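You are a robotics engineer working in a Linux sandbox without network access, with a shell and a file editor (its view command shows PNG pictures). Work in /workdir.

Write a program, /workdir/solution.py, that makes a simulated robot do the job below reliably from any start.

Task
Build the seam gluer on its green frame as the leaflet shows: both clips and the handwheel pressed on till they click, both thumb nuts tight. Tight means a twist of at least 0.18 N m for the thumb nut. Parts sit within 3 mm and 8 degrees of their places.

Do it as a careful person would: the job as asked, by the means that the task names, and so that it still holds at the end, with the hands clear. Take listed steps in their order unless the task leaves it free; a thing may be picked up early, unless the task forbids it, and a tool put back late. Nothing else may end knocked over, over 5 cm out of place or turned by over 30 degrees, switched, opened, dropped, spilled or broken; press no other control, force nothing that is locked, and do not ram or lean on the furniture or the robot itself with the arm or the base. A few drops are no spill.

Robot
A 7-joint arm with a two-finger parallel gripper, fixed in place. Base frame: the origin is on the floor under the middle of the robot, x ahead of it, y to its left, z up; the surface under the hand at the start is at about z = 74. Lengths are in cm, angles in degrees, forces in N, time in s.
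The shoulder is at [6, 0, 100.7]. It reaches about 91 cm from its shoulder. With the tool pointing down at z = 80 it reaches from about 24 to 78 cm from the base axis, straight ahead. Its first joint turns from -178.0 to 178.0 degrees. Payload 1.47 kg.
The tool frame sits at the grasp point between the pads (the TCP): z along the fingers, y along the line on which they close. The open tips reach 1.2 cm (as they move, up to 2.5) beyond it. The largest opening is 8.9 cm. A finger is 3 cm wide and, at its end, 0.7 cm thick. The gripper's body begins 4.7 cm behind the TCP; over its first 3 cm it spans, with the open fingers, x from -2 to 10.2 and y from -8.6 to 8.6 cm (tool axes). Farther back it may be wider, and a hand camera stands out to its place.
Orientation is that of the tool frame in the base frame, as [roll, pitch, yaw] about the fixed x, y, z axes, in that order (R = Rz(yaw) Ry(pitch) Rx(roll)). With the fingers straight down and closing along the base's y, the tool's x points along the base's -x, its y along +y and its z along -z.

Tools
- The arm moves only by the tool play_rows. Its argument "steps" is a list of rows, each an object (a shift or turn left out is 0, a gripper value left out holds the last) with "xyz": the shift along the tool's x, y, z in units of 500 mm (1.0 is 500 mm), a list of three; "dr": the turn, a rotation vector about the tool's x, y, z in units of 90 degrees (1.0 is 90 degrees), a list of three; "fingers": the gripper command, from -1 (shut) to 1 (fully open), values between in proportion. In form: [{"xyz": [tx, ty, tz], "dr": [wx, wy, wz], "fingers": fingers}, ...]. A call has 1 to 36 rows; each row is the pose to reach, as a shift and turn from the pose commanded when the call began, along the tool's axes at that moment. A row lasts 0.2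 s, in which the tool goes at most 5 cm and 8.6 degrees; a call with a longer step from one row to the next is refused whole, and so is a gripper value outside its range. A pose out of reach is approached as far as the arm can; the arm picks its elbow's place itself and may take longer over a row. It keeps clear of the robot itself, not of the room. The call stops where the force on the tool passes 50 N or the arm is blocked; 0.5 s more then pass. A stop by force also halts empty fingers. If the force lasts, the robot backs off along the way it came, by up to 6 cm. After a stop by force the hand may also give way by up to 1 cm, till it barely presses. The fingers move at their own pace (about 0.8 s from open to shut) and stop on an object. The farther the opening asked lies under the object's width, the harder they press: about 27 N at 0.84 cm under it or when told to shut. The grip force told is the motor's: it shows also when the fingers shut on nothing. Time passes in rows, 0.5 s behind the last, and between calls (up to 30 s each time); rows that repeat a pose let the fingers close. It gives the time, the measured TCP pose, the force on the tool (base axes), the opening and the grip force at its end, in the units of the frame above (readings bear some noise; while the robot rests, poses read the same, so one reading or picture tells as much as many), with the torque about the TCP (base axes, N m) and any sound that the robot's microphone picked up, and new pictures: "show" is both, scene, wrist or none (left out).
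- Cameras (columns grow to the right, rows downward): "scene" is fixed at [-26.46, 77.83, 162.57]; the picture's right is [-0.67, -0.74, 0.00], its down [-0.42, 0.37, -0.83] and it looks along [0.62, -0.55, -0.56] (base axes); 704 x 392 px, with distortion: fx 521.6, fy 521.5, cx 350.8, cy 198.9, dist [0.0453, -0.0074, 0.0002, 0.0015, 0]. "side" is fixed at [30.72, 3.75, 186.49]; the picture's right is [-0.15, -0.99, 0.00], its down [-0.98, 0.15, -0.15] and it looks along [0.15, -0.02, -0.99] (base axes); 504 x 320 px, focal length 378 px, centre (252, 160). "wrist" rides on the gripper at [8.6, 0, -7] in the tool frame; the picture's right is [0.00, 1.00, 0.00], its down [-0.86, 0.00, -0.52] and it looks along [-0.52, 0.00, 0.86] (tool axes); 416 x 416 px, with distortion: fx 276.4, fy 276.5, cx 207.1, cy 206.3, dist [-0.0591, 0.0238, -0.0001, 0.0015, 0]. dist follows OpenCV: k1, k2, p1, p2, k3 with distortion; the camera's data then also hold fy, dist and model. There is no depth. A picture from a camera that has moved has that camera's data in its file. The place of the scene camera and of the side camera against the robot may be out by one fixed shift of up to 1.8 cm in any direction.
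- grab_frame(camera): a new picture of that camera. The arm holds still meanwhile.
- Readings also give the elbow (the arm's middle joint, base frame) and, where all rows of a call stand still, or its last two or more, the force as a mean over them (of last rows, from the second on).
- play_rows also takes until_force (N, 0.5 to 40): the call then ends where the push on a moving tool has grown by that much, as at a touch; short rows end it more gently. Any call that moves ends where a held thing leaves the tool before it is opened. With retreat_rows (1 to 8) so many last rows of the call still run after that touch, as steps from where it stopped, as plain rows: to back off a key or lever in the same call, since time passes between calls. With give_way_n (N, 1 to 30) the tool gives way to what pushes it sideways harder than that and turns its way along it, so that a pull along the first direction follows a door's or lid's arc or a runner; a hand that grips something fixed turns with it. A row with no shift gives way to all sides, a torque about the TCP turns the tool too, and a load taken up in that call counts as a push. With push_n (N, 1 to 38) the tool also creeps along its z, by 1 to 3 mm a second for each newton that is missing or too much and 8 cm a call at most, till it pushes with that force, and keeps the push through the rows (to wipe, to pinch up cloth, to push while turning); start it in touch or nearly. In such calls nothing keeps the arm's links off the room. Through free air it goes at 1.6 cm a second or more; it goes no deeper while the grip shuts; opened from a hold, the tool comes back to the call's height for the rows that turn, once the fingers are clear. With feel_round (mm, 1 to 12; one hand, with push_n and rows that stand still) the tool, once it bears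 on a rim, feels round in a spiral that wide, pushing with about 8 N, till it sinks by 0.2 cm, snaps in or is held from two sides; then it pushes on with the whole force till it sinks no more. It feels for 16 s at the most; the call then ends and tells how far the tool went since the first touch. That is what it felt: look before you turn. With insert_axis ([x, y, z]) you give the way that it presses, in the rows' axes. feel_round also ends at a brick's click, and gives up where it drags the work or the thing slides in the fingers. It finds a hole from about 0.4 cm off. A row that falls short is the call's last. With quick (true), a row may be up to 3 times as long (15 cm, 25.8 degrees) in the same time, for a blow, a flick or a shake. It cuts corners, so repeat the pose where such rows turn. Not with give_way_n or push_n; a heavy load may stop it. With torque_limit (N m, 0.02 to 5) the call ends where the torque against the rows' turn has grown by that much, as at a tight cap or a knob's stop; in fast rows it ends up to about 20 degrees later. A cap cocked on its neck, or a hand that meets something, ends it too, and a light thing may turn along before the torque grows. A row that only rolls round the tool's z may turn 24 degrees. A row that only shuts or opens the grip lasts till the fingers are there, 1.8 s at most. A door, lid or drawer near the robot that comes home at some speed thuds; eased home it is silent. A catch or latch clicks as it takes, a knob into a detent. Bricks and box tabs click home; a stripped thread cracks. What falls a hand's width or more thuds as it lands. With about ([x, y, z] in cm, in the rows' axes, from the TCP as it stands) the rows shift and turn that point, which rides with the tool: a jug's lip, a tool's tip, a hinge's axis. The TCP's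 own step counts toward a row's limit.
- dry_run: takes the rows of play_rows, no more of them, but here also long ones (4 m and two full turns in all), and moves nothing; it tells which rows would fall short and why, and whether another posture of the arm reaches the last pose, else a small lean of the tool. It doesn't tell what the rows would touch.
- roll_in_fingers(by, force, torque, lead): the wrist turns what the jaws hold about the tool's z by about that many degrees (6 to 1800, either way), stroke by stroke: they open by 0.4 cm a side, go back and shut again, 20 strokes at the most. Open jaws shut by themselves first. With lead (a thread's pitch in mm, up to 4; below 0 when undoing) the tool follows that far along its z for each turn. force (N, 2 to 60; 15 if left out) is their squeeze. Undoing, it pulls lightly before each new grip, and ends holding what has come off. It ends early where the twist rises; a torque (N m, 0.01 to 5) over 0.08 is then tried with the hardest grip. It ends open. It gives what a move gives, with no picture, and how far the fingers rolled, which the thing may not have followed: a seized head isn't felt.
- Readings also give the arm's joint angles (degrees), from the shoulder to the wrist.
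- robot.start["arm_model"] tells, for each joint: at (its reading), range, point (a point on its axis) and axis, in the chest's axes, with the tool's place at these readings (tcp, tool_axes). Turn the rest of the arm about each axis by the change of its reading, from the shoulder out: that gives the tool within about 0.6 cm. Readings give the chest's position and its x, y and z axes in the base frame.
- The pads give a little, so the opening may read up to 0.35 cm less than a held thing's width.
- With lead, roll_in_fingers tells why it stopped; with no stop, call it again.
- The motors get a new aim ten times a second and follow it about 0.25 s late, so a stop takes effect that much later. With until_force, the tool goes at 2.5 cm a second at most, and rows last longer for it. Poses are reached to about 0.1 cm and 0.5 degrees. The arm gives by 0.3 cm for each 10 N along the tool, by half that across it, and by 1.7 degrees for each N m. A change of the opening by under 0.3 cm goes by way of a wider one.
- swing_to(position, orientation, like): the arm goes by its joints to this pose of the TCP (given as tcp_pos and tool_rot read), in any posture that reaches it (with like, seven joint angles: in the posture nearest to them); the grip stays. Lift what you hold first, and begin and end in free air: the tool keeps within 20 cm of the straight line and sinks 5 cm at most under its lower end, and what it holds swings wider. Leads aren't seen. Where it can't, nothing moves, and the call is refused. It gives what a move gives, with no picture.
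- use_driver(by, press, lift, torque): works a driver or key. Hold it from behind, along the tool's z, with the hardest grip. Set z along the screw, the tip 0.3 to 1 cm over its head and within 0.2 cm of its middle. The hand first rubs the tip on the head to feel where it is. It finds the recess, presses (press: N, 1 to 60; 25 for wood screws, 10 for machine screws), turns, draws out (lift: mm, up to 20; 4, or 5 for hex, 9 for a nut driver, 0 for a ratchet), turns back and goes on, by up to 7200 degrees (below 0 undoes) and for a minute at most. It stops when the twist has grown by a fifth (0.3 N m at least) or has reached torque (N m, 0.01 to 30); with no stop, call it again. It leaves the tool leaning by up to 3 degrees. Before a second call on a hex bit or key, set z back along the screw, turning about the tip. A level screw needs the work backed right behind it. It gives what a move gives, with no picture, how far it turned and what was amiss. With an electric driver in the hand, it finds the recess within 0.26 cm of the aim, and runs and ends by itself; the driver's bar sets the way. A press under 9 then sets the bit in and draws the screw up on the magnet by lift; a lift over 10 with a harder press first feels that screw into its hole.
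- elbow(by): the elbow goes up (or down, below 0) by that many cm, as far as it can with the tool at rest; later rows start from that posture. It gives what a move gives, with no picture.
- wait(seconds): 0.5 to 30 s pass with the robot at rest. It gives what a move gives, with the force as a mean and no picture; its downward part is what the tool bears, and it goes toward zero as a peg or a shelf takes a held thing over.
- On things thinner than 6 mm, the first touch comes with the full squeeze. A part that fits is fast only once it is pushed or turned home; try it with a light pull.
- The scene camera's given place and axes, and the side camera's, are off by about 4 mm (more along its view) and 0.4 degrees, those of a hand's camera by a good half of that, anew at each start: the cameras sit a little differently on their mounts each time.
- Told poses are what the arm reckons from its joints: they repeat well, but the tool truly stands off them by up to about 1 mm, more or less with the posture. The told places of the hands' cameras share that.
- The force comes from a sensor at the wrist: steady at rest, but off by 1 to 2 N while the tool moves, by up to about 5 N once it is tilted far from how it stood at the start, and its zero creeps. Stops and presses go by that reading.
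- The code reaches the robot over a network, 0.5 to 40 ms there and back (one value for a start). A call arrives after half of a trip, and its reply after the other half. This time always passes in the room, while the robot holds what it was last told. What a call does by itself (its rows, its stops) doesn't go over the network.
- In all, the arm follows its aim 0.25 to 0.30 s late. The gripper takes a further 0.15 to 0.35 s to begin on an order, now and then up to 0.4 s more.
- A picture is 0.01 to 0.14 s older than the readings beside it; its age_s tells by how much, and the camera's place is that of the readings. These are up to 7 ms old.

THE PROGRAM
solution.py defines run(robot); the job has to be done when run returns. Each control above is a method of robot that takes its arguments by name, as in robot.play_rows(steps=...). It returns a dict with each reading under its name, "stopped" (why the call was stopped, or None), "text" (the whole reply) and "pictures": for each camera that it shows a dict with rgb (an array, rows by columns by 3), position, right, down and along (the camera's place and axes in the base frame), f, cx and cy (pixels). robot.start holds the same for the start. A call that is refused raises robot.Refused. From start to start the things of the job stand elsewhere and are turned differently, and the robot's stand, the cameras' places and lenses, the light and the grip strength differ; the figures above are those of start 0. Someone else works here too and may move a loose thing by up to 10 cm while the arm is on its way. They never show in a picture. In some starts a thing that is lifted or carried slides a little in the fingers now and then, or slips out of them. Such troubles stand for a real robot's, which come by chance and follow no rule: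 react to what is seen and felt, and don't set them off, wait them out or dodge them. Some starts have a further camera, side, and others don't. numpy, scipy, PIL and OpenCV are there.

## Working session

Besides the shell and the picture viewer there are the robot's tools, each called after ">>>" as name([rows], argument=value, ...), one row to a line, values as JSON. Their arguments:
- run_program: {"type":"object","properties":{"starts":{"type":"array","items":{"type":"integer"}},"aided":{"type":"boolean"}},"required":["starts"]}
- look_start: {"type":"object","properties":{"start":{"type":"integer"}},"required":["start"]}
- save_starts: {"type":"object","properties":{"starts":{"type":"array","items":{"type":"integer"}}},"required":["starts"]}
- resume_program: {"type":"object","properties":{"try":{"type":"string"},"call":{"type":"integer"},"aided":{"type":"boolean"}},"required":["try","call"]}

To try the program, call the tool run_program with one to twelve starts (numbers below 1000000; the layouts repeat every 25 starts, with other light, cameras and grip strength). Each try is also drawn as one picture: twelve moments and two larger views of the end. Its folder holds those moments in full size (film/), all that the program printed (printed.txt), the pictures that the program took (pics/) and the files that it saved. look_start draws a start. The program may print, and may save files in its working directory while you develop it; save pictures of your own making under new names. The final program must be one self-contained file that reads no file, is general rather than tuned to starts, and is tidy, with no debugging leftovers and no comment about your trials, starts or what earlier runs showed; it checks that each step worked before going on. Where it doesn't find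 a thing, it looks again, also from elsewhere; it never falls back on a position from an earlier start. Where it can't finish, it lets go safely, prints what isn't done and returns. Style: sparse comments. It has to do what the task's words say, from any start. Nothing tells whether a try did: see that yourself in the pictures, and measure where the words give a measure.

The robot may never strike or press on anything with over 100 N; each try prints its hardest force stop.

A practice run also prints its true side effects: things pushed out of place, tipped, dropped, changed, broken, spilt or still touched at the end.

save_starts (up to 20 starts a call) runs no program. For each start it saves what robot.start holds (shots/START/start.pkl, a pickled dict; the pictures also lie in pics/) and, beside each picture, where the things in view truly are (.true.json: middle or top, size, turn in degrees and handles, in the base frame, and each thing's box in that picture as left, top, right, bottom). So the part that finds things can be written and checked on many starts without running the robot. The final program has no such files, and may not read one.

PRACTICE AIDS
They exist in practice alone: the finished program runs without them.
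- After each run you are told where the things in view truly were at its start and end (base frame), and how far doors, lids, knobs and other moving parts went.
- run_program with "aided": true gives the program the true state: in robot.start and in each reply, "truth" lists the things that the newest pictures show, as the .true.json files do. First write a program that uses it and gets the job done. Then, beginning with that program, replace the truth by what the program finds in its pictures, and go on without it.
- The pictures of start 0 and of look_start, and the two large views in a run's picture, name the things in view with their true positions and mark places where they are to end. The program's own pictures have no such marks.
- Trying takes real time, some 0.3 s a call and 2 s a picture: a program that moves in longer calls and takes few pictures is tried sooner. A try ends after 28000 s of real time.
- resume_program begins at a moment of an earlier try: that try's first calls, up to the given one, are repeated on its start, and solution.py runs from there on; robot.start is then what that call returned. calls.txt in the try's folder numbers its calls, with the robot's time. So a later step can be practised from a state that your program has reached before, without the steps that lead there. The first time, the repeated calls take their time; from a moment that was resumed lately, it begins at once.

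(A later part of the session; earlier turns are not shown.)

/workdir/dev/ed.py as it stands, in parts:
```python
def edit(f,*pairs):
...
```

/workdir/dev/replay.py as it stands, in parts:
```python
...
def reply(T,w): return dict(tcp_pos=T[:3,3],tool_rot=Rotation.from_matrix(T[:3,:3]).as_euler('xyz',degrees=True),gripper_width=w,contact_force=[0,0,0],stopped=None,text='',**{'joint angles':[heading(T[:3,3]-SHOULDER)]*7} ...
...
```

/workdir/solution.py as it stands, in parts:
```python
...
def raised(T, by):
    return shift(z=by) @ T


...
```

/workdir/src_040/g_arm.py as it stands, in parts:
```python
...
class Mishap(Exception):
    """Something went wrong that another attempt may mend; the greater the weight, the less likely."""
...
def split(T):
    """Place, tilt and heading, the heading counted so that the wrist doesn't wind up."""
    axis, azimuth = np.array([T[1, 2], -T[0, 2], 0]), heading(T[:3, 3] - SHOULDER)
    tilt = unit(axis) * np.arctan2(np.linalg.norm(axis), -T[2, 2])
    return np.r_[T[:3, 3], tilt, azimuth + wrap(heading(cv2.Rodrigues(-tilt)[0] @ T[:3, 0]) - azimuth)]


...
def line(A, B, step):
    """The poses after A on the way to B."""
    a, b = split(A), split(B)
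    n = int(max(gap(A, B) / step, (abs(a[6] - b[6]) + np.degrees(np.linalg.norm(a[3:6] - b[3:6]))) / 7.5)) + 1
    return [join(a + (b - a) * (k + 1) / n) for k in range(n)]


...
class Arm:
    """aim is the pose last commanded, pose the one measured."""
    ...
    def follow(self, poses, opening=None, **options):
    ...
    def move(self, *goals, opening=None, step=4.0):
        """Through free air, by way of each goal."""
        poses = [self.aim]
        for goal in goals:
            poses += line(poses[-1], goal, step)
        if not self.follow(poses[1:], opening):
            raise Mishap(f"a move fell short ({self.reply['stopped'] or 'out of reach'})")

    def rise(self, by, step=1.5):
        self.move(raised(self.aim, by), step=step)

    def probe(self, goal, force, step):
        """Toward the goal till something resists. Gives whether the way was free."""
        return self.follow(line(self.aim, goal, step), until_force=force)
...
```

View /workdir/out/m.png

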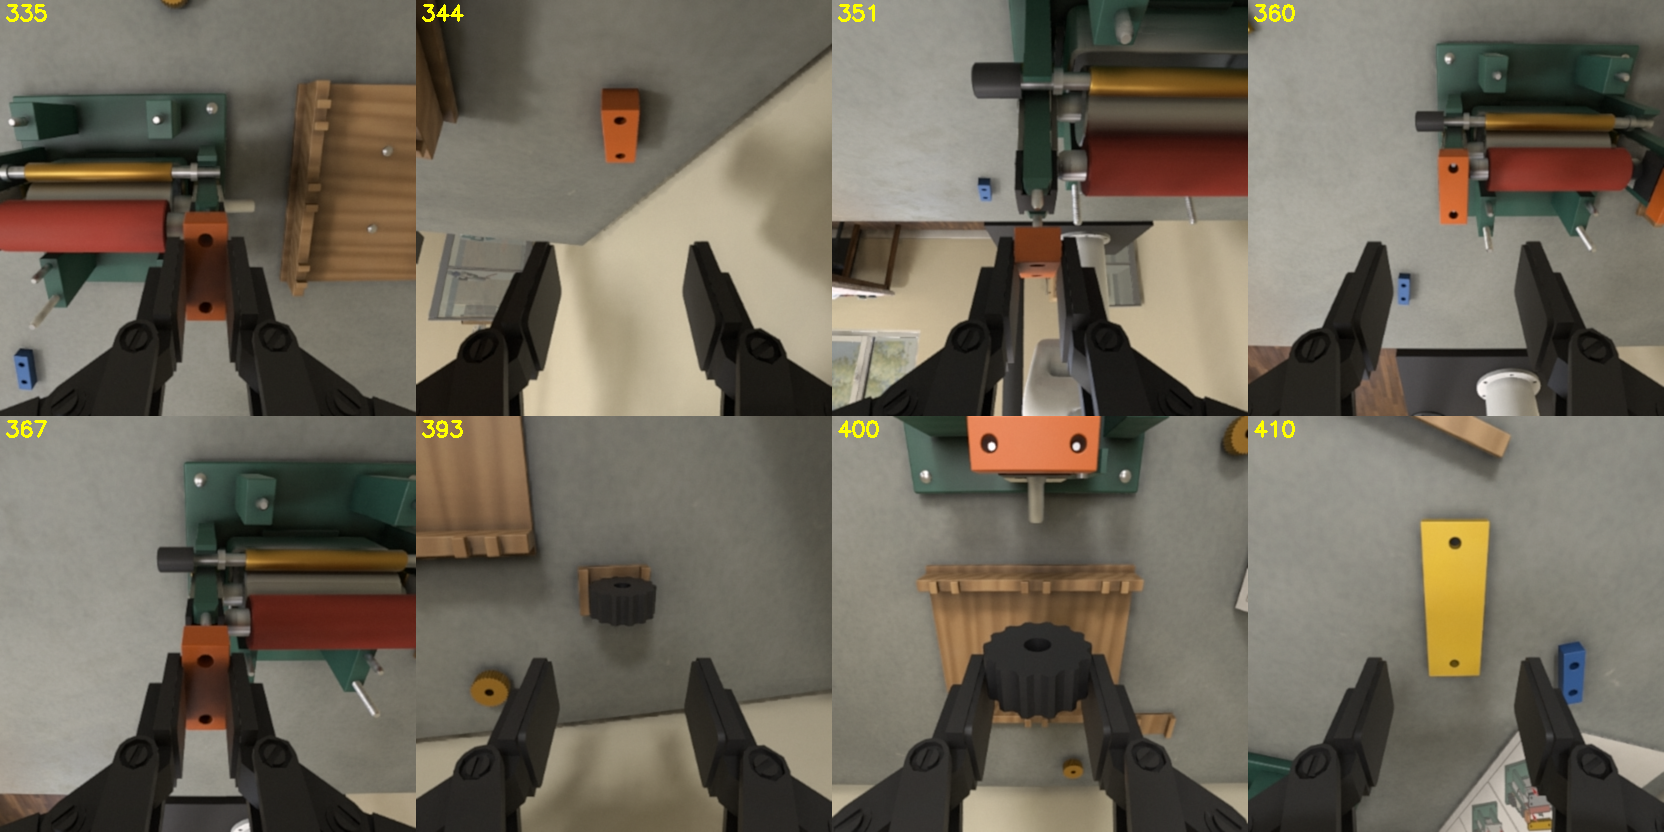

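```bash
cd /workdir/dev; export OMP_NUM_THREADS=1; grep -n "\.rise(" ../solution.py; python - <<'E'
from ed import edit
edit('g_arm.py',('''    def rise(self, by, step=1.5):
        self.move(raised(self.aim, by), step=step)
''','''    def rise(self, by, step=1.5):
        """Straight up, as far as the arm reaches."""
        if not self.follow(line(self.aim, raised(self.aim, by), step)) and self.reply["stopped"]:
            raise Mishap(f"the hand couldn't rise ({self.reply['stopped']})")
'''))
E
python build.py final; cd ..; diff runs/043_start39/solution.py solution.py; cp -r src src_044
python - <<'E'
import pickle,glob,importlib.util,numpy as np,copy
def load(p,n):
    s=importlib.util.spec_from_file_location(n,p); m=importlib.util.module_from_spec(s); s.loader.exec_module(m); return m
old,new=load('runs/043_start39/solution.py','o'),load('solution.py','n')
start=pickle.load(open(sorted(glob.glob('shots/*/start.pkl'))[0],'rb'))
class R:
    class Refused(Exception): pass
    def __init__(s,stopped,text): s.start=start; s.st,s.tx=stopped,text
    def play_rows(s,**k): s.k=k; return {**start,'stopped':s.st,'text':s.tx}
for st,tx in ((None,'ok'),(None,'row 5 out of reach'),('stopped in row 2: force','x')):
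    out=[];rows=[]
    for m in (old,new):
        r=R(st,tx)
        try: m.Arm(r).rise(7); out.append('goes on')
        except m.Mishap as e: out.append(str(e))
        rows.append(r.k)
    print(st,tx,out,'same rows:',rows[0]==rows[1])
E
for d in runs/043_* runs/042_*; do echo $d $(stat -c %y $d/pics/$(ls $d/pics | head -1) | cut -c12-19) $(stat -c %y $d/film.png | cut -c12-19); done
```

```text
1793:                arm.rise(0.15)
1798:            arm.rise(-0.35, step=0.1)
1802:        arm.rise(HOVER)
1925:        self.arm.rise(rise)
2023:        arm.rise(HOVER)
2106:        job.arm.rise(max(job.scene.table + 27 - job.arm.aim[2, 3], 0))
1170c1170,1172
<         self.move(raised(self.aim, by), step=step)
---
>         """Straight up, as far as the arm reaches."""
>         if not self.follow(line(self.aim, raised(self.aim, by), step)) and self.reply["stopped"]:
>             raise Mishap(f"the hand couldn't rise ({self.reply['stopped']})")
None ok ['goes on', 'goes on'] same rows: True
None row 5 out of reach ['a move fell short (out of reach)', 'goes on'] same rows: True
stopped in row 2: force x ['a move fell short (stopped in row 2: force)', "the hand couldn't rise (stopped in row 2: force)"] same rows: True
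runs/043_start37 00:00:00 00:00:00
runs/043_start38 00:00:00 00:00:00
runs/043_start39 00:00:00 00:00:00
runs/043_start40 00:00:00 00:00:00
runs/042_start33 00:00:00 00:00:00
runs/042_start34 00:00:00 00:00:00
runs/042_start35 00:00:00 00:00:00
runs/042_start36 00:00:00 00:00:00
```

>>> run_program(starts=[41,42,43,44,45,64])

```text
start 41: the program ran to its end; ended at 1220 s after 442 calls; force stops 0; side effects: none; picture: runs/044_start41/film.png
truly, at the start (base frame, cm): low bronze bearing middle [72.4, 19.1, 74.9], turned -152.0 degrees; low bronze bearing middle [39.3, 21.1, 74.9], turned 133.0 degrees; tall white bearing middle [47.7, 31.1, 75.9], turned 175.0 degrees; tall white bearing middle [45.8, 19.7, 75.9], turned -141.0 degrees; black pressure block middle [84.3, 35.0, 75.0], turned -180.0 degrees; black pressure block middle [63.3, 24.4, 75.0], turned -25.0 degrees; steel paste roller middle [49.4, -16.3, 77.5], turned 0.0 degrees; red rubber roller middle [56.9, -15.2, 77.5], turned 0.0 degrees; brass metering rod middle [63.4, -14.1, 77.4], turned 0.0 degrees; paste pan middle [71.9, 30.3, 75.8], turned -81.0 degrees; feed table middle [45.4, 46.3, 74.3], turned -80.0 degrees; yellow delivery plate middle [61.8, 45.6, 75.4], turned -94.0 degrees; blue side guide middle [73.5, 43.1, 74.6], turned 2.0 degrees; blue side guide middle [52.6, 27.1, 74.6], turned 161.0 degrees; orange clip middle [72.8, 5.6, 74.7], turned -102.0 degrees; thumb nut middle [72.7, -12.5, 74.7], turned 45.0 degrees
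truly, at the end (base frame, cm): low bronze bearing middle [57.1, 0.8, 78.9], turned -90.0 degrees; low bronze bearing middle [57.1, 15.7, 78.9], turned 90.0 degrees; tall white bearing middle [57.0, 15.7, 81.7], turned 90.0 degrees; tall white bearing middle [57.1, 0.9, 81.7], turned 90.0 degrees; black pressure block middle [57.0, 15.7, 84.7], turned 90.0 degrees; black pressure block middle [57.1, 0.9, 84.7], turned -90.0 degrees; steel paste roller middle [57.1, 7.3, 79.8], turned 0.0 degrees; red rubber roller middle [57.0, 8.3, 83.6], turned -180.0 degrees; brass metering rod middle [59.8, 9.3, 80.6], turned 0.0 degrees; paste pan middle [57.0, 8.3, 76.8], turned -90.0 degrees; feed table middle [51.5, 8.3, 81.7], turned -90.0 degrees; yellow delivery plate middle [63.3, 8.3, 81.4], turned -90.0 degrees; blue side guide middle [51.5, 3.9, 82.6], turned 90.0 degrees; blue side guide middle [51.6, 12.7, 82.6], turned 90.0 degrees; orange clip middle [57.0, 0.9, 86.5], turned -90.0 degrees; thumb nut middle [50.1, 3.9, 83.9], turned 10.0 degrees

start 42: the program ran to its end; ended at 996 s after 373 calls; force stops 0; side effects: none; picture: runs/044_start42/film.png
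truly, at the start (base frame, cm): low bronze bearing middle [61.1, 14.5, 74.9], turned -60.0 degrees; low bronze bearing middle [47.4, 8.9, 74.9], turned 33.0 degrees; tall white bearing middle [73.7, 22.0, 75.9], turned 92.0 degrees; tall white bearing middle [54.1, 7.2, 75.9], turned 167.0 degrees; black pressure block middle [49.2, 17.1, 75.0], turned 177.0 degrees; black pressure block middle [44.0, 42.1, 75.0], turned -109.0 degrees; steel paste roller middle [54.4, -31.3, 77.5], turned 0.0 degrees; red rubber roller middle [61.9, -30.2, 77.5], turned 0.0 degrees; brass metering rod middle [68.4, -29.1, 77.4], turned 0.0 degrees; paste pan middle [76.1, -6.9, 75.8], turned -122.0 degrees; feed table middle [52.6, 33.2, 75.1], turned -95.0 degrees; yellow delivery plate middle [69.5, 30.8, 75.4], turned -89.0 degrees; blue side guide middle [73.6, 42.0, 74.6], turned -74.0 degrees; blue side guide middle [54.0, 16.4, 74.6], turned -163.0 degrees; orange clip middle [62.2, 7.5, 74.7], turned 177.0 degrees; thumb nut middle [45.7, -21.9, 74.7], turned -153.0 degrees
truly, at the end (base frame, cm): low bronze bearing middle [62.0, 0.7, 78.9], turned -90.0 degrees; low bronze bearing middle [62.0, -14.1, 78.9], turned 90.0 degrees; tall white bearing middle [62.1, 0.7, 81.7], turned 90.0 degrees; tall white bearing middle [62.0, -14.1, 81.7], turned 90.0 degrees; black pressure block middle [62.0, -14.1, 84.7], turned 90.0 degrees; black pressure block middle [62.1, 0.7, 84.7], turned -90.0 degrees; steel paste roller middle [62.0, -7.7, 79.8], turned 0.0 degrees; red rubber roller middle [62.0, -6.8, 83.6], turned 0.0 degrees; brass metering rod middle [64.9, -5.7, 80.6], turned 0.0 degrees; paste pan middle [62.1, -6.7, 76.8], turned 90.0 degrees; feed table middle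 [56.5, -6.7, 81.7], turned 90.0 degrees; yellow delivery plate middle [68.2, -6.7, 81.4], turned 90.0 degrees; blue side guide middle [56.6, -2.3, 82.6], turned -90.0 degrees; blue side guide middle [56.5, -11.2, 82.6], turned -90.0 degrees; orange clip middle [62.0, -14.1, 86.5], turned 90.0 degrees; thumb nut middle [45.7, -21.9, 74.7], turned -153.0 degrees
a move fell short (out of reach); trying again
a move fell short (out of reach); trying again
a move fell short (out of reach); trying again
a move fell short (out of reach); trying again
a move fell short (out of reach); trying again
a move fell short (out of reach); trying again
a move fell short (out of reach); trying again
a move fell short (out of reach); trying again
a move fell short (out of reach); trying again
a move fell short (out of reach); trying again
a move fell short (out of reach); trying again
a move fell short (out of reach); trying again
a move fell short (out of reach); trying again
a move fell short (out of reach); trying again
a move fell short (out of reach); trying again
a move fell short (out of reach); trying again
a move fell short (out of reach); trying again
a move fell short (out of reach); trying again
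Stopped: the thumb nut couldn't be seated. Not done: thumb nut

start 43: the program ran to its end; ended at 1219 s after 435 calls; force stops 0; side effects: none; picture: runs/044_start43/film.png
truly, at the start (base frame, cm): low bronze bearing middle [53.5, 25.8, 74.9], turned -126.0 degrees; low bronze bearing middle [72.7, 46.6, 74.9], turned -20.0 degrees; tall white bearing middle [72.3, 37.1, 75.9], turned 153.0 degrees; tall white bearing middle [38.2, 24.6, 75.9], turned -139.0 degrees; black pressure block middle [46.0, 23.6, 75.0], turned 137.0 degrees; black pressure block middle [72.6, 28.8, 75.0], turned -137.0 degrees; steel paste roller middle [49.4, -16.3, 77.5], turned 0.0 degrees; red rubber roller middle [56.9, -15.2, 77.5], turned 0.0 degrees; brass metering rod middle [63.4, -14.1, 77.4], turned 0.0 degrees; paste pan middle [71.8, 8.6, 75.8], turned -99.0 degrees; feed table middle [45.3, 49.9, 74.3], turned -92.0 degrees; yellow delivery plate middle [61.0, 40.2, 74.4], turned -61.0 degrees; blue side guide middle [51.3, 41.1, 74.6], turned 74.0 degrees; blue side guide middle [30.0, 18.1, 74.6], turned 97.0 degrees; orange clip middle [65.4, 23.1, 74.7], turned -127.0 degrees; thumb nut middle [54.4, -33.3, 74.7], turned -4.0 degrees
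truly, at the end (base frame, cm): low bronze bearing middle [57.0, 0.9, 78.9], turned -90.0 degrees; low bronze bearing middle [57.0, 15.7, 78.9], turned -90.0 degrees; tall white bearing middle [57.0, 15.7, 81.7], turned 90.0 degrees; tall white bearing middle [57.0, 0.9, 81.7], turned -90.0 degrees; black pressure block middle [57.0, 0.9, 84.7], turned 90.0 degrees; black pressure block middle [57.0, 15.7, 84.7], turned 90.0 degrees; steel paste roller middle [56.9, 7.3, 79.8], turned 0.0 degrees; red rubber roller middle [57.1, 8.4, 83.6], turned -180.0 degrees; brass metering rod middle [59.8, 9.4, 80.6], turned 0.0 degrees; paste pan middle [57.1, 8.3, 76.8], turned -90.0 degrees; feed table middle [51.5, 8.3, 81.7], turned -90.0 degrees; yellow delivery plate middle [63.2, 8.3, 81.4], turned -90.0 degrees; blue side guide middle [51.5, 12.7, 82.6], turned 90.0 degrees; blue side guide middle [51.5, 3.9, 82.6], turned 90.0 degrees; orange clip middle [57.0, 0.9, 86.5], turned -90.0 degrees; thumb nut middle [50.1, 12.7, 83.9], turned -26.0 degrees
the grip on the yellow delivery plate failed; trying again
the yellow delivery plate isn't where it was; trying again

start 44: the program ran to its end; ended at 1276 s after 445 calls; force stops 0; side effects: none; picture: runs/044_start44/film.png
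truly, at the start (base frame, cm): low bronze bearing middle [40.3, -10.6, 74.9], turned 35.0 degrees; low bronze bearing middle [62.7, 29.2, 74.9], turned -118.0 degrees; tall white bearing middle [69.7, -1.3, 75.9], turned 96.0 degrees; tall white bearing middle [60.6, 9.9, 75.9], turned -33.0 degrees; black pressure block middle [53.9, 10.8, 75.0], turned 63.0 degrees; black pressure block middle [81.9, 32.5, 75.0], turned -101.0 degrees; steel paste roller middle [49.4, -26.3, 77.5], turned 0.0 degrees; red rubber roller middle [56.9, -25.2, 77.5], turned 0.0 degrees; brass metering rod middle [63.4, -24.1, 77.4], turned 0.0 degrees; paste pan middle [46.0, 18.8, 75.8], turned -74.0 degrees; feed table middle [45.3, 33.6, 74.3], turned -93.0 degrees; yellow delivery plate middle [64.7, 41.6, 75.8], turned -84.0 degrees; blue side guide middle [67.7, 18.0, 74.6], turned -55.0 degrees; blue side guide middle [72.3, 46.3, 74.6], turned 149.0 degrees; orange clip middle [71.2, -43.9, 74.7], turned 32.0 degrees; thumb nut middle [61.4, -43.2, 74.7], turned -125.0 degrees
truly, at the end (base frame, cm): low bronze bearing middle [57.0, -9.2, 78.9], turned 90.0 degrees; low bronze bearing middle [57.0, 5.7, 78.9], turned -90.0 degrees; tall white bearing middle [57.1, -9.1, 81.7], turned 90.0 degrees; tall white bearing middle [57.1, 5.7, 81.7], turned -90.0 degrees; black pressure block middle [57.0, -9.1, 84.7], turned -90.0 degrees; black pressure block middle [57.0, 5.7, 84.7], turned 90.0 degrees; steel paste roller middle [57.0, -2.7, 79.8], turned 0.0 degrees; red rubber roller middle [57.1, -1.7, 83.6], turned 0.0 degrees; brass metering rod middle [59.8, -0.7, 80.6], turned -180.0 degrees; paste pan middle [57.0, -1.7, 76.8], turned -90.0 degrees; feed table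 middle [51.5, -1.7, 81.7], turned -90.0 degrees; yellow delivery plate middle [63.2, -1.7, 81.4], turned 90.0 degrees; blue side guide middle [51.5, -6.1, 82.6], turned -90.0 degrees; blue side guide middle [51.5, 2.7, 82.6], turned 90.0 degrees; orange clip middle [57.0, 5.7, 86.5], turned 90.0 degrees; thumb nut middle [50.1, -6.1, 83.9], turned 33.0 degrees
the grip on the thumb nut failed; trying again
the thumb nut isn't where it was; trying again

start 45: the program ran to its end; ended at 1166 s after 432 calls; force stops 0; side effects: none; picture: runs/044_start45/film.png
truly, at the start (base frame, cm): low bronze bearing middle [56.1, 27.6, 74.9], turned 147.0 degrees; low bronze bearing middle [53.6, 34.4, 74.9], turned -82.0 degrees; tall white bearing middle [77.9, 11.1, 75.9], turned 54.0 degrees; tall white bearing middle [63.1, 16.5, 75.9], turned -30.0 degrees; black pressure block middle [41.7, 17.3, 75.0], turned 78.0 degrees; black pressure block middle [60.7, 32.0, 75.0], turned -161.0 degrees; steel paste roller middle [54.4, -21.3, 77.5], turned 0.0 degrees; red rubber roller middle [61.9, -20.2, 77.5], turned 0.0 degrees; brass metering rod middle [68.4, -19.1, 77.4], turned 0.0 degrees; paste pan middle [73.5, 26.1, 75.8], turned -93.0 degrees; feed table middle [56.6, 44.4, 75.7], turned -83.0 degrees; yellow delivery plate middle [77.0, 42.4, 74.4], turned -75.0 degrees; blue side guide middle [58.1, 18.9, 74.6], turned -23.0 degrees; blue side guide middle [73.8, 0.5, 74.6], turned 165.0 degrees; orange clip middle [82.3, -26.6, 74.7], turned 150.0 degrees; thumb nut middle [46.4, -0.8, 74.7], turned 13.0 degrees
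truly, at the end (base frame, cm): low bronze bearing middle [62.1, -4.1, 78.9], turned 90.0 degrees; low bronze bearing middle [62.0, 10.7, 78.9], turned -90.0 degrees; tall white bearing middle [62.1, 10.7, 81.7], turned 90.0 degrees; tall white bearing middle [62.1, -4.1, 81.7], turned -90.0 degrees; black pressure block middle [62.0, -4.1, 84.7], turned 90.0 degrees; black pressure block middle [62.1, 10.7, 84.7], turned 90.0 degrees; steel paste roller middle [62.0, 2.3, 79.8], turned 0.0 degrees; red rubber roller middle [62.1, 3.3, 83.6], turned 0.0 degrees; brass metering rod middle [64.8, 4.3, 80.6], turned 0.0 degrees; paste pan middle [62.0, 3.3, 76.8], turned -90.0 degrees; feed table middle [56.5, 3.2, 81.7], turned -90.0 degrees; yellow delivery plate middle [68.2, 3.2, 81.4], turned 90.0 degrees; blue side guide middle [56.5, -1.2, 82.6], turned -90.0 degrees; blue side guide middle [56.4, 7.7, 82.6], turned 90.0 degrees; orange clip middle [62.0, 10.7, 86.5], turned -90.0 degrees; thumb nut middle [55.1, -1.1, 83.9], turned -8.0 degrees

start 64: the program ran to its end; ended at 1125 s after 404 calls; force stops 0; side effects: none; picture: runs/044_start64/film.png
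truly, at the start (base frame, cm): low bronze bearing middle [76.6, 41.2, 74.9], turned 118.0 degrees; low bronze bearing middle [54.6, 15.3, 74.9], turned 165.0 degrees; tall white bearing middle [38.3, -3.4, 75.9], turned 103.0 degrees; tall white bearing middle [63.2, 23.4, 75.9], turned -179.0 degrees; black pressure block middle [43.7, 11.5, 75.0], turned 150.0 degrees; black pressure block middle [59.2, 18.2, 75.0], turned -91.0 degrees; steel paste roller middle [49.4, -21.3, 77.5], turned 0.0 degrees; red rubber roller middle [56.9, -20.2, 77.5], turned 0.0 degrees; brass metering rod middle [63.4, -19.1, 77.4], turned 0.0 degrees; paste pan middle [70.8, 15.0, 75.8], turned -93.0 degrees; feed table middle [46.7, 46.5, 74.3], turned -94.0 degrees; yellow delivery plate middle [66.1, 34.4, 74.4], turned -68.0 degrees; blue side guide middle [34.4, 18.0, 74.6], turned -96.0 degrees; blue side guide middle [76.8, 32.2, 74.6], turned -147.0 degrees; orange clip middle [76.8, -23.6, 74.7], turned -82.0 degrees; thumb nut middle [61.7, -38.2, 74.7], turned 17.0 degrees
truly, at the end (base frame, cm): low bronze bearing middle [57.0, 10.7, 78.9], turned 90.0 degrees; low bronze bearing middle [57.0, -4.1, 78.9], turned 90.0 degrees; tall white bearing middle [57.1, -4.1, 81.7], turned 90.0 degrees; tall white bearing middle [57.1, 10.7, 81.7], turned 90.0 degrees; black pressure block middle [57.0, -4.1, 84.7], turned 90.0 degrees; black pressure block middle [57.1, 10.7, 84.7], turned -90.0 degrees; steel paste roller middle [57.0, 2.3, 79.8], turned 0.0 degrees; red rubber roller middle [57.1, 3.3, 83.6], turned 0.0 degrees; brass metering rod middle [59.8, 4.3, 80.6], turned 0.0 degrees; paste pan middle [57.0, 3.2, 76.8], turned -90.0 degrees; feed table middle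 [51.4, 3.3, 81.7], turned -90.0 degrees; yellow delivery plate middle [63.2, 3.3, 81.4], turned -90.0 degrees; blue side guide middle [51.6, -1.1, 82.6], turned -90.0 degrees; blue side guide middle [51.5, 7.7, 82.6], turned -90.0 degrees; orange clip middle [57.0, -4.1, 86.5], turned -90.0 degrees; thumb nut middle [50.1, 7.7, 83.9], turned -7.0 degrees
```

```bash
cd /workdir; tail -62 runs/044_start42/calls.txt | awk '{printf "%s:%s:%s ", $1,$2,substr($4,1,5)}' | fold -w 200; echo; python - <<'E'
import glob,json
for f in sorted(glob.glob('runs/044_start42/pics/*_wrist.json'))[-10:]:
    p=json.load(open(f)); print(f[-14:-11], [round(x,1) for x in p['position']], p['right'],p['along'])
E
sed -n 1200,1300p solution.py
```

```text
312:651.1:grab_ 313:652.9:play_ 314:655.8:play_ 315:657.5:play_ 316:659.0:play_ 317:660.6:play_ 318:664.5:play_ 319:664.5:grab_ 320:665.5:play_ 321:669.1:play_ 322:670.4:play_ 323:671.7:play_ 324:673.
2:play_ 325:673.3:grab_ 326:676.9:play_ 327:676.9:grab_ 328:678.4:play_ 329:681.3:play_ 330:683.1:play_ 331:684.4:play_ 332:685.9:play_ 333:688.1:play_ 334:688.1:grab_ 335:689.1:play_ 336:691.0:play_ 
337:692.3:play_ 338:693.8:play_ 339:696.4:play_ 340:701.7:play_ 341:743.1:roll_ 342:744.4:play_ 343:794.8:roll_ 344:796.0:play_ 345:846.2:roll_ 346:847.4:play_ 347:910.7:roll_ 348:911.9:play_ 349:959.
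3:roll_ 350:960.5:play_ 351:974.7:roll_ 352:976.3:play_ 353:976.3:grab_ 354:977.2:play_ 355:979.4:play_ 356:980.2:play_ 357:981.1:play_ 358:982.0:play_ 359:982.8:play_ 360:983.7:play_ 361:984.5:play_ 
362:985.4:play_ 363:986.2:play_ 364:987.1:play_ 365:987.9:play_ 366:988.8:play_ 367:989.6:play_ 368:990.5:play_ 369:991.4:play_ 370:992.2:play_ 371:993.1:play_ 372:993.9:play_ 373:995.7:play_ 
333 [56.6, -15.2, 100.1] [-1.0, -0.0071, 0.0029] [-0.0062, 0.5136, -0.858]
335 [56.6, 8.2, 91.1] [-0.9555, -0.295, 0.0027] [-0.1545, 0.4928, -0.8563]
343 [65.0, -11.2, 95.8] [-0.0004, -1.0, 0.0026] [-0.5119, -0.002, -0.8591]
348 [65.1, -11.1, 98.9] [0.0082, -1.0, -0.0049] [-0.5174, -0.0, -0.8557]
351 [78.4, 43.5, 94.0] [0.2779, -0.9606, -0.003] [-0.158, -0.0426, -0.9865]
359 [61.6, -2.5, 98.8] [-0.0058, -1.0, -0.0037] [-0.1629, 0.0045, -0.9867]
365 [61.5, -2.3, 102.1] [0.0088, -1.0, 0.0012] [-0.1606, -0.0027, -0.987]
367 [48.4, -5.8, 90.8] [0.8647, -0.5023, -0.0021] [-0.2597, -0.4435, -0.8578]
374 [59.4, -3.7, 95.2] [0.867, -0.4982, -0.0016] [-0.2576, -0.4455, -0.8574]
399 [47.0, -7.9, 100.4] [0.3603, 0.9328, -0.0002] [0.4911, -0.1898, -0.8502]
# ---------------------------------------------------------------- choosing a grip

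RESTS = [np.eye(4), turn(EX, 90), turn(EX, -90), turn(EY, 90), turn(EY, -90), turn(EX, 180)]
LEANS = (0, 6, -6, 13, -13, 22, -22, 30, -30, 38, -38, 45, -45, 52, 60, 68)
HOVER, SPARE_DROP, HOME = 7.0, 0.8, np.array([50.0, 0.0])
Plan = collections.namedtuple("Plan", "cost at hover grip width opening place goal drop")


class Grip:
    """T is the tool's pose in the part's axes."""

    def __init__(self, T, width, cost=0.0):
        self.T, self.width, self.cost = T, width, cost


def lie(kind, T):
    """The number of the rest in which the part most nearly lies."""
    ups = np.array([(T @ S)[2, :3] for S in kind.twins])
    if kind.round is not None:
        ups = ups * np.eye(3)[kind.round]
        ups[:, 3 - kind.round] = np.sqrt(abs(1 - ups[:, kind.round] ** 2))
    return int(np.argmax([(ups @ R[2, :3]).max() - 1e-4 * k for k, R in enumerate(RESTS)]))


def resting(kind, T, rest=None):
    """The same pose named so that it lies most nearly in one of RESTS, and that rest's number."""
    rest = lie(kind, T) if rest is None else rest
    twins = [kind.nearest_twin(T, turn(EZ, yaw) @ RESTS[rest]) for yaw in range(0, 360, 30)]
    return max(twins, key=lambda U: U[2, :3] @ RESTS[rest][2, :3]), rest


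def steady_rests(kind):
    """The numbers of the different ways in which it can lie, without those in which it topples easily."""
    sizes = [abs(R[:3, :3] @ kind.size) for R in RESTS]
    return {k for k, size in enumerate(sizes) if lie(kind, RESTS[k]) == k and size[2] < 2.2 * size[:2].min()}


def toppled(kind, T):
    """The pose in which a part ends that is let go touching the table, or None if it could fall either way."""
    faces = np.diag(T[2, :3])
    if kind.round is not None:
        faces = np.array([faces[kind.round], T[2, :3] - faces[kind.round]])
    weights, P = np.linalg.norm(faces / kind.size, axis=1), apply(T, kind.shape.wire)
    if np.sort(weights)[-2] < 0.5 * weights.max():
        axis, foot = np.cross(T[:3, :3] @ unit(faces[weights.argmax()]), EZ), P[P[:, 2].argmin()]
        return pose(foot) @ turn(unit(axis), np.degrees(np.arcsin(np.linalg.norm(axis)))) @ pose(-foot) @ T


def lean_cost(lean):
    return abs(lean) / 18 + max(abs(lean) - 24, 0) / 7 + max(abs(lean) - 45, 0) ** 2 / 150


@functools.lru_cache(None)
def grips(kind, rest):
    """The ways to hold a part that lies so."""
    found, centre = [], kind.middle * [1, kind.round != 1, 1]
    offsets = (0, -0.6, 0.6, -1.2, 1.2) + (-1.5, 1.5) * (kind is WHEEL or rest > 0)
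    spun = kind.round is not None and abs(RESTS[rest][2, kind.round]) > 0.9
    for yaw in range(0, 360, 30 if spun else 90):
        axes = turn(EZ, -yaw) @ RESTS[rest] @ pose(-centre)
        P = apply(axes, kind.shape.cloud)
        floor, local = P[:, 2].min(), P[abs(P[:, 0]) < 3.2]
        low, high = local[:, 1].min(), local[:, 1].max()
        width, tip = high - low, fingertip(min(high - low, FULL_OPENING))
        faces = local[local[:, 1] < low + 0.06], local[local[:, 1] > high - 0.06]
        top = min(face[:, 2].max() for face in faces)
        bites = np.unique(np.minimum([0.5, 0.7, 0.95, 1.25, 1.6, 2.1], top - floor - 0.14)) if width < 7.5 else ()
        for lean, offset, bite in itertools.product(LEANS if rest else LEANS[:-3], offsets, bites):
            side = 1.55 * np.sin(np.radians(lean))
            T = tool((offset + side, (low + high) / 2, top - bite + abs(side)), 0, lean) @ shift(z=-tip)
            if all(holds(apply(inv(T), face), face[:, 0], tip) for face in faces):
                if room_between(apply(inv(T), P[::3]), hand_boxes(width)[6:]) > 0.3:
                    cost = lean_cost(lean) + 1.3 * abs(offset) + 1.5 * max(1.3 - bite, 0) + 0.3 * max(bite - 1.6, 0)
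                    found.append(Grip(inv(axes) @ T, width, cost))
    return found


@functools.lru_cache(None)
def ways_down(kind, grip):
    """The ways to set a held part on the table: a cost, its pose over the origin, and the lie in which it ends."""
    ways, hand = [], corners(hand_boxes(grip.width + 0.45))
    for lean in LEANS:
        T = tool((0, 0, 0), 0, lean) @ inv(grip.T)
        T = shift(*-apply(T, kind.middle)[:2]) @ kind.lying(T, 0)
        drop = 0.1 - apply(T @ grip.T, hand)[..., 2].min()
        end = toppled(kind, T) if drop < SPARE_DROP else None
        if end is not None:
            ways.append((lean_cost(lean) + angle(end, T) / 3 + 2 * max(drop, 0), T, lie(kind, end)))
    return [way for way in ways if way[2] == 0] or ways


@functools.lru_cache(None)
def righting(kind, rest, steps=2):
    """The cost of getting a part upright from this lie in so many steps, and the best grips to begin with."""
    if rest == 0 or steps == 0:
        return np.inf if rest else 0.0, []
    ways = [(8 + grip.cost + cost + righting(kind, end, steps - 1)[0], grip)
            for grip in grips(kind, rest) for cost, _, end in ways_down(kind, grip) if end != rest]
    least = min((cost for cost, _ in ways), default=np.inf)
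    return least, [grip for cost, grip in ways if cost < least + 0.5]
```

View /workdir/runs/044_start42/film.png

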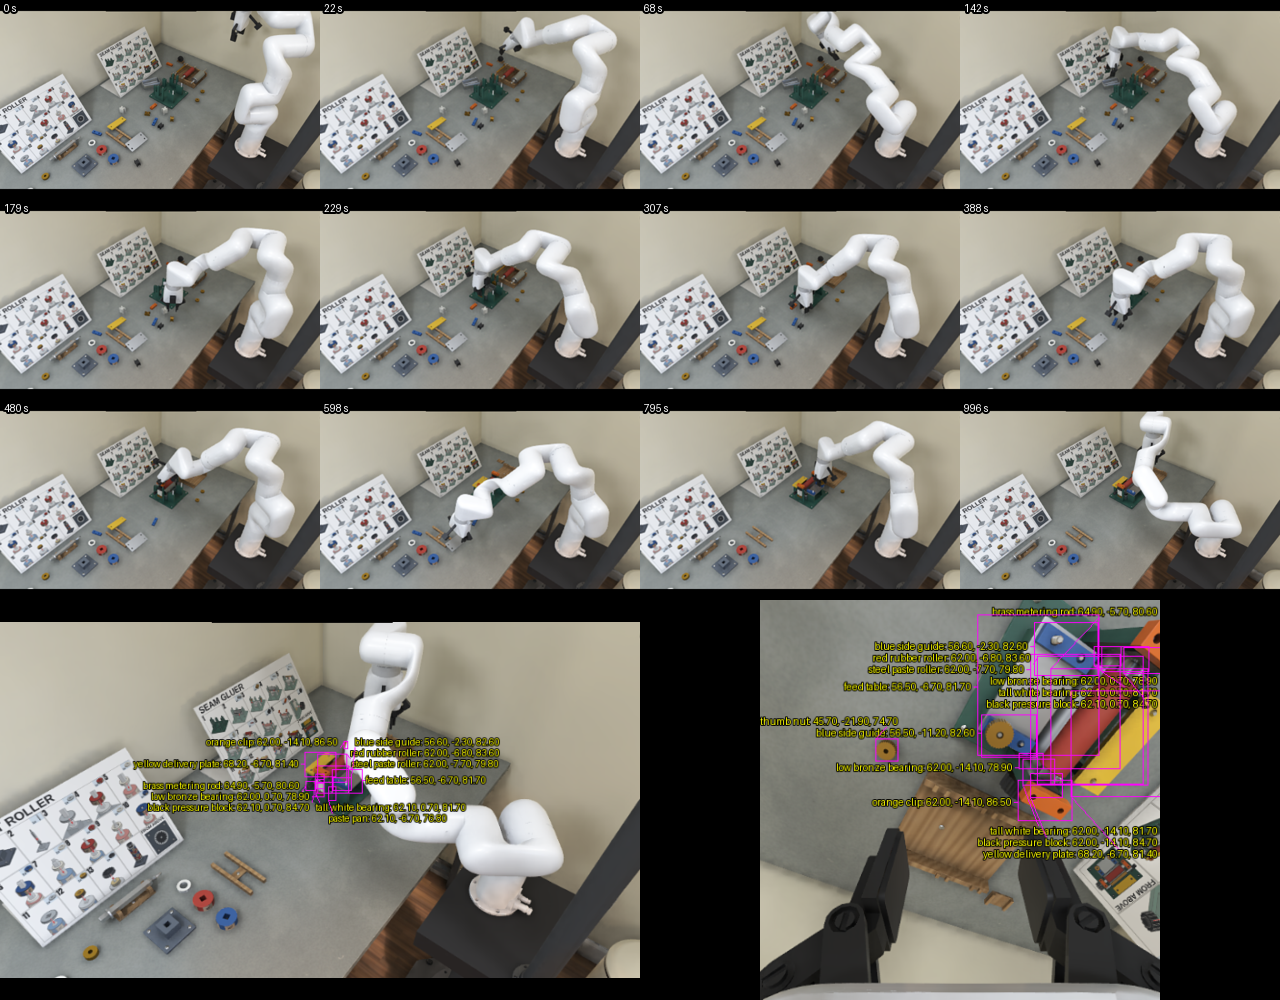

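```bash
cd /workdir; cat dev/hooks.py | head -120; grep -h -A3 "roll_in" runs/034_start18/printed.txt | cut -c1-420 | head -40; python - <<'E'
import pickle,glob
s=pickle.load(open(sorted(glob.glob('shots/*/start.pkl'))[0],'rb'))
for j in s['arm_model']['joints'] if 'joints' in s['arm_model'] else [s['arm_model']]: print(j)
E
python - <<'E'
import glob,json,numpy as np
for d in sorted(glob.glob('/workdir/runs/04[0-4]_*')):
    L=[l.split() for l in open(d+'/calls.txt') if l[0].isdigit()]
    T=[float(l[1]) for l in L]
    p=json.load(open(sorted(glob.glob(d+'/pics/*_wrist.json'))[-1])); r=p['right']
    print(d[-11:],[round(T[i]-T[i-1]) for i,l in enumerate(L) if l[3].startswith('roll')], 'end yaw',round((np.degrees(np.arctan2(r[1],r[0]))+90+180)%360-180), 'swings',sum(l[3].startswith('swing') for l in L))
E
```

```text
# ================= development hooks
import pickle, traceback, os, time, re
np.set_printoptions(precision=2, suppress=True, linewidth=200)
NAME = {v: n for n, v in list(globals().items()) if isinstance(v, Kind) and n.isupper()}
STATE = dict(calls=0, looks=[], job=None, t0=time.time(), rt=0)
def log(*a):
    with open('log.txt', 'a') as f: print(*a, file=f)
def rel(T):
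    j = STATE['job']
    F = j.scene.frame.T if j.scene.frame else np.eye(4)
    U = inv(F) @ T
    return f"{U[:3, 3]} r{np.degrees(rotvec(U)).round(1)}"
def hand(T):
    j = STATE['job']; F = j.scene.frame.T if j.scene.frame else np.eye(4); c = split(T)
    return f"{(inv(F) @ T)[:3, 3]} yaw {c[6]:.1f} tilt {np.degrees(c[3:5]).round(1)}"
def err(kind, T):
    tr = STATE.get('truth')
    if not tr: return ''
    tr = tr['things'] if isinstance(tr, dict) else tr
    c = [np.array(o['centre']) - apply(T, kind.middle) for o in tr if o['name'] == kind.name]
    return f"T-E {min(c, key=np.linalg.norm)}" if c and min(map(np.linalg.norm, c)) < 4 else ''
class Spy:
    def __init__(self, r): self.r = r
    def __getattr__(self, n):
        f = getattr(self.r, n)
        if n in ('start', 'Refused'): return f
        def g(**k):
            t = time.time(); x = f(**k); STATE['rt'] += time.time() - t
            if n == 'grab_frame': STATE['truth'] = x.get('truth')
            return x
        return g
def wrap_(cls, name, after=None, before=None):
    f = getattr(cls, name)
    def g(self, *a, **k):
        if before: before(self, *a, **k)
        r = f(self, *a, **k)
        if after: after(self, r, *a, **k)
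        return r
    setattr(cls, name, g)
def _call(self, r, name, **k):
    STATE['calls'] += 1; R = self.reply
    if time.time() - STATE['t0'] > globals().get('LIMIT', 3600): raise SystemExit
    opts = {a: b for a, b in k.items() if a != 'steps'}
    extra = ' | '.join(l for l in R['text'].split('\n') if not re.match(r'\s*(time_s|tcp_pos|tool_rot|contact_force|ft_torque|gripper_width|grip_force|joint angles|joints allow|mean force|elbow|chest)', l))
    log(f"   #{STATE['calls']} t{R['time_s']:.0f} {name[:4]} {len(k.get('steps', ()))} {opts or ''} -> {hand(self.pose)} F{np.array(R['contact_force']).round(1)} w{R['gripper_width']:.2f} q{np.round(R['joint angles']).astype(int)[[0,2,4,5,6]]} {extra[:500].replace('the force on the tool changed by as much as was asked; the commanded pose now lies on the row', '').replace('s line, as far along as the tool got', '')}")
wrap_(Arm, 'call', _call)
def _look(self, v):
    STATE['calls'] += 1; v.number = STATE['calls']
    STATE['looks'].append((v.number, v.camera, v.hand, self.width)); log(f"   #{v.number} look")
    pickle.dump(STATE['looks'], open('looks.pkl', 'wb'))
wrap_(Arm, 'look', _look)
def things(j): return [(NAME[t.kind], t.T, t.loose, t.score, 0) for t in j.scene.things]
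def _mount(self):
    kind, seat = self.undone[0].kind, tuple(apply(inv(self.scene.frame.T), self.undone[0].T[:3, 3]).round(2).tolist()); STATE['kind'] = kind
    log(f"== MOUNT {NAME[kind]} {seat} after call {STATE['calls']} real {time.time() - STATE['t0']:.0f} robot {STATE['rt']:.0f}")
    pickle.dump(dict(things=things(self), borders=[(s.prisms[0].lo, s.prisms[0].hi, s.prisms[0].rings[0], T) for s, T in self.scene.borders],
                     table=self.scene.table, mount=self.arm.mount, correction=self.arm.correction), open(f"state{STATE['calls']}.pkl", 'wb'))
def _after(self, r):
    kind = STATE['kind']
    if self.arm.robot.start.get('truth') is None: return
    if kind in LATCHING: self.arm.look()
    tr = STATE.get('truth') or []; tr = tr['things'] if isinstance(tr, dict) else tr; out = []
    for k, seats, *_ in STEPS:
        for o in tr:
            if o['name'] == k.name:
                d = min((apply(inv(self.scene.frame.T), o['centre']) - k.middle - s for s in seats), key=np.linalg.norm)
                if 0.22 < np.linalg.norm(d) < 5: out.append(f"{NAME[k]} {d}")
    if out: log('  OFF', *out)
wrap_(Job, 'mount', _after, _mount)
wrap_(Job, 'survey', lambda self, r: log('SURVEY frame', self.scene.frame.T[:3, 3], 'corr', self.arm.correction[:3, 3], [(round(heading(T[:3, 0])), s.low[:2], round(float(s.high[1]), 1)) for s, T in self.scene.borders], '\n' + '\n'.join(f"     {NAME[t.kind]} {t.middle} {t.score:.2f}" for t in self.scene.things)))
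wrap_(Job, 'plan', lambda self, p, thing, place: log(f"  plan {NAME[thing.kind]} at {thing.middle} NONE") if not p else log(f"  plan {NAME[thing.kind]} at {thing.middle} cost {p.cost:.1f} pick {hand(p.at)} w{p.width:.2f} G{p.grip[:3, 3]} put {hand(p.goal @ p.grip)} drop {p.drop:.1f}", 'direct' if p.place is place else 'STAGE'))
wrap_(Scene, 'confirm', lambda self, t, thing, views: log('  confirm', 'LOST' if t is None else f"{t.score:.2f} moved {t.middle - thing.middle} {angle(t.T, thing.T):.1f} {err(t.kind, t.T)}"))
def _held(self, view): STATE['g'] = self.grip
def _held2(self, r, view):
    k = self.held.kind; a, b, slid, firm = self.debug; m = lambda g: apply(inv(g), k.middle); T = view.hand @ inv(self.grip)
    log(f"  held {a:.2f} slid {m(self.grip) - m(STATE['g'])} {angle(self.grip, STATE['g']):.1f} | firm {m(inv(firm) @ view.hand) - m(STATE['g'])} | loose {b:.2f} {m(inv(slid) @ view.hand) - m(STATE['g'])} {angle(slid, firm):.1f} {err(k, T)}")
wrap_(Job, 'see_held', _held2, _held)
wrap_(Job, 'line_up', lambda self, r, plan: log(f"  aim -> tool {hand(r[0])} drop {r[1]:.1f}"))
def _as0(self, *a): self.debug = None
wrap_(Scene, 'astray', lambda self, r, thing, views: log("  inspect", 'hidden' if self.debug is None else f"{'ASTRAY' if r is not None else 'ok'} {self.debug[0]:.2f} free {self.debug[1]:.2f} {(self.debug[2] - thing.T)[:3, 3]} {angle(thing.kind.nearest_twin(self.debug[2], thing.T), thing.T):.1f}", err(thing.kind, thing.T)), _as0)
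wrap_(Scene, 'find_stray', lambda self, r, kind, *a: log('  stray', *[f'{rel(t.T)} {t.score:.2f} {err(kind, t.T)};' for t in r[:2]]))
wrap_(Job, 'audit', before=lambda self: log('  AUDIT'))
wrap_(Job, 'unwind', before=lambda self: log('  UNWIND'))
wrap_(Job, 'finish', before=lambda self, thing, place, views=None: views and log('  FELL IN SEAT'))
wrap_(Job, 'rescue', before=lambda self, thing: log('  DRAG', NAME[thing.kind]))
_cr = choose_rescue
def choose_rescue(room, thing):
    w = _cr(room, thing); log('  rescue', w and f'{hand(w[0])} open {w[1]:.1f} by {w[2]}'); return w
wrap_(Job, 'look_for', before=lambda self, kind, *a, **k: log('  LOOK FOR', NAME[kind]))
_Mishap = Mishap.__init__
def _mi(self, *a): log('  MISHAP', *a); _Mishap(self, *a)
Mishap.__init__ = _mi
_init = Job.__init__
def _ji(self, robot): _init(self, robot); STATE['job'] = self
Job.__init__ = _ji
_run = run
def run(robot):
    if RESUME:
        S = pickle.loads(RESUME[1]); STATE['calls'] = RESUME[0] - 1
        def survey(self):
            self.arm.mount, self.arm.correction, self.scene.table = S['mount'], S['correction'], S['table']
            self.scene.borders = [(Shape([Prism(1, a, b, ring)], 99), T) for a, b, ring, T in S['borders']]
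            for n, T, loose, score, regrips in S['things']:
                t = Thing(globals()[n], T, score); t.loose = loose; self.scene.things.append(t)
            self.scene.frame = self.scene.things[0]
        Job.survey = survey
        robot.start.setdefault('pictures', {})
        if 'wrist' not in robot.start['pictures']: robot.start['pictures']['wrist'] = robot.grab_frame(camera='wrist')['pictures']['wrist']; STATE['calls'] += 1
        m = Job.mount
        def mount(self):
            place = self.undone[0]
            for t in self.scene.things:
                if t.kind is place.kind and not t.loose and t not in self.seated and np.linalg.norm(t.middle - apply(place.T, t.kind.middle)) < 1.5:
                    self.seated[t] = self.undone.pop(0); return
            if 'PREP' in globals(): globals().pop('PREP')(self)
            return m(self)
        Job.mount = mount
    if STOP:
{'at': [-30.17, -11.04, -10.72, 102.21, -2.04, 88.65, 139.36], 'range': [[-175.0, 175.0], [-116.0, 118.0], [-175.0, 175.0], [-3.0, 181.0], [-175.0, 175.0], [-95.0, 178.0], [-175.0, 175.0]], 'point': [[6.0, 0.0, 0.0], [6.0, 0.0, 0.0], [1.15, 2.82, 28.76], [5.03, -0.57, 29.75], [30.97, -23.2, 36.68], [30.97, -23.2, 36.68], [36.74, -28.15, 26.98]], 'axis': [[0.0, 0.0, 1.0], [0.5026, 0.8645, 0.0], [-0.1656, 0.0963, 0.9815], [0.6517, 0.7577, 0.0356], [0.7585, -0.6513, -0.0236], [0.6514, 0.7587, 0.0001], [0.0, 0.0001, -1.0]], 'slides': [False, False, False, False, False, False, False], 'tcp': [36.74, -28.15, 12.0], 'tool_axes': [[-1.0, 0.0002, 0.0], [0.0002, 1.0, 0.0001], [0.0, 0.0001, -1.0]]}
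040_start26 [52, 52, 52, 13, 51, 51, 52, 13] end yaw -17 swings 1
040_start27 [51, 52, 51, 26, 50, 51, 51, 13] end yaw -21 swings 1
040_start28 [51, 51, 50, 12, 51, 52, 51, 13] end yaw -22 swings 1
040_start47 [50, 51, 51, 68, 51, 51, 51, 26] end yaw -116 swings 1
041_start29 [51, 52, 51, 13, 51, 50, 51, 13] end yaw -9 swings 3
041_start30 [51, 50, 51, 12, 51, 51, 51, 13] end yaw -25 swings 1
041_start31 [52, 51, 52, 15, 52, 52, 51, 13] end yaw -20 swings 4
041_start32 [42, 60, 51, 12, 51, 51, 52, 13] end yaw -35 swings 4
042_start33 [51, 51, 52, 15, 52, 52, 52, 12] end yaw -16 swings 2
042_start34 [52, 52, 52, 13, 51, 52, 51, 14] end yaw 38 swings 2
042_start35 [50, 52, 52, 12, 52, 51, 51, 13] end yaw -23 swings 2
042_start36 [51, 52, 52, 13, 51, 52, 52, 13] end yaw -23 swings 1
043_start37 [51, 52, 52, 13, 52, 52, 53, 13] end yaw -28 swings 1
043_start38 [51, 52, 51, 14, 52, 51, 51, 14] end yaw 9 swings 1
043_start39 [51, 51, 52, 13, 52, 51, 51, 13] end yaw -19 swings 2
043_start40 [52, 51, 52, 13, 51, 52, 51, 13] end yaw -19 swings 2
044_start41 [51, 51, 51, 13, 52, 51, 52, 13] end yaw -8 swings 4
044_start42 [41, 50, 50, 63, 47, 14] end yaw 159 swings 1
044_start43 [51, 52, 51, 12, 52, 51, 51, 13] end yaw -11 swings 2
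044_start44 [51, 52, 50, 14, 51, 51, 51, 38] end yaw 6 swings 1
044_start45 [52, 51, 52, 14, 51, 51, 52, 13] end yaw -16 swings 1
044_start64 [51, 51, 52, 13, 50, 51, 52, 13] end yaw -23 swings 1
```

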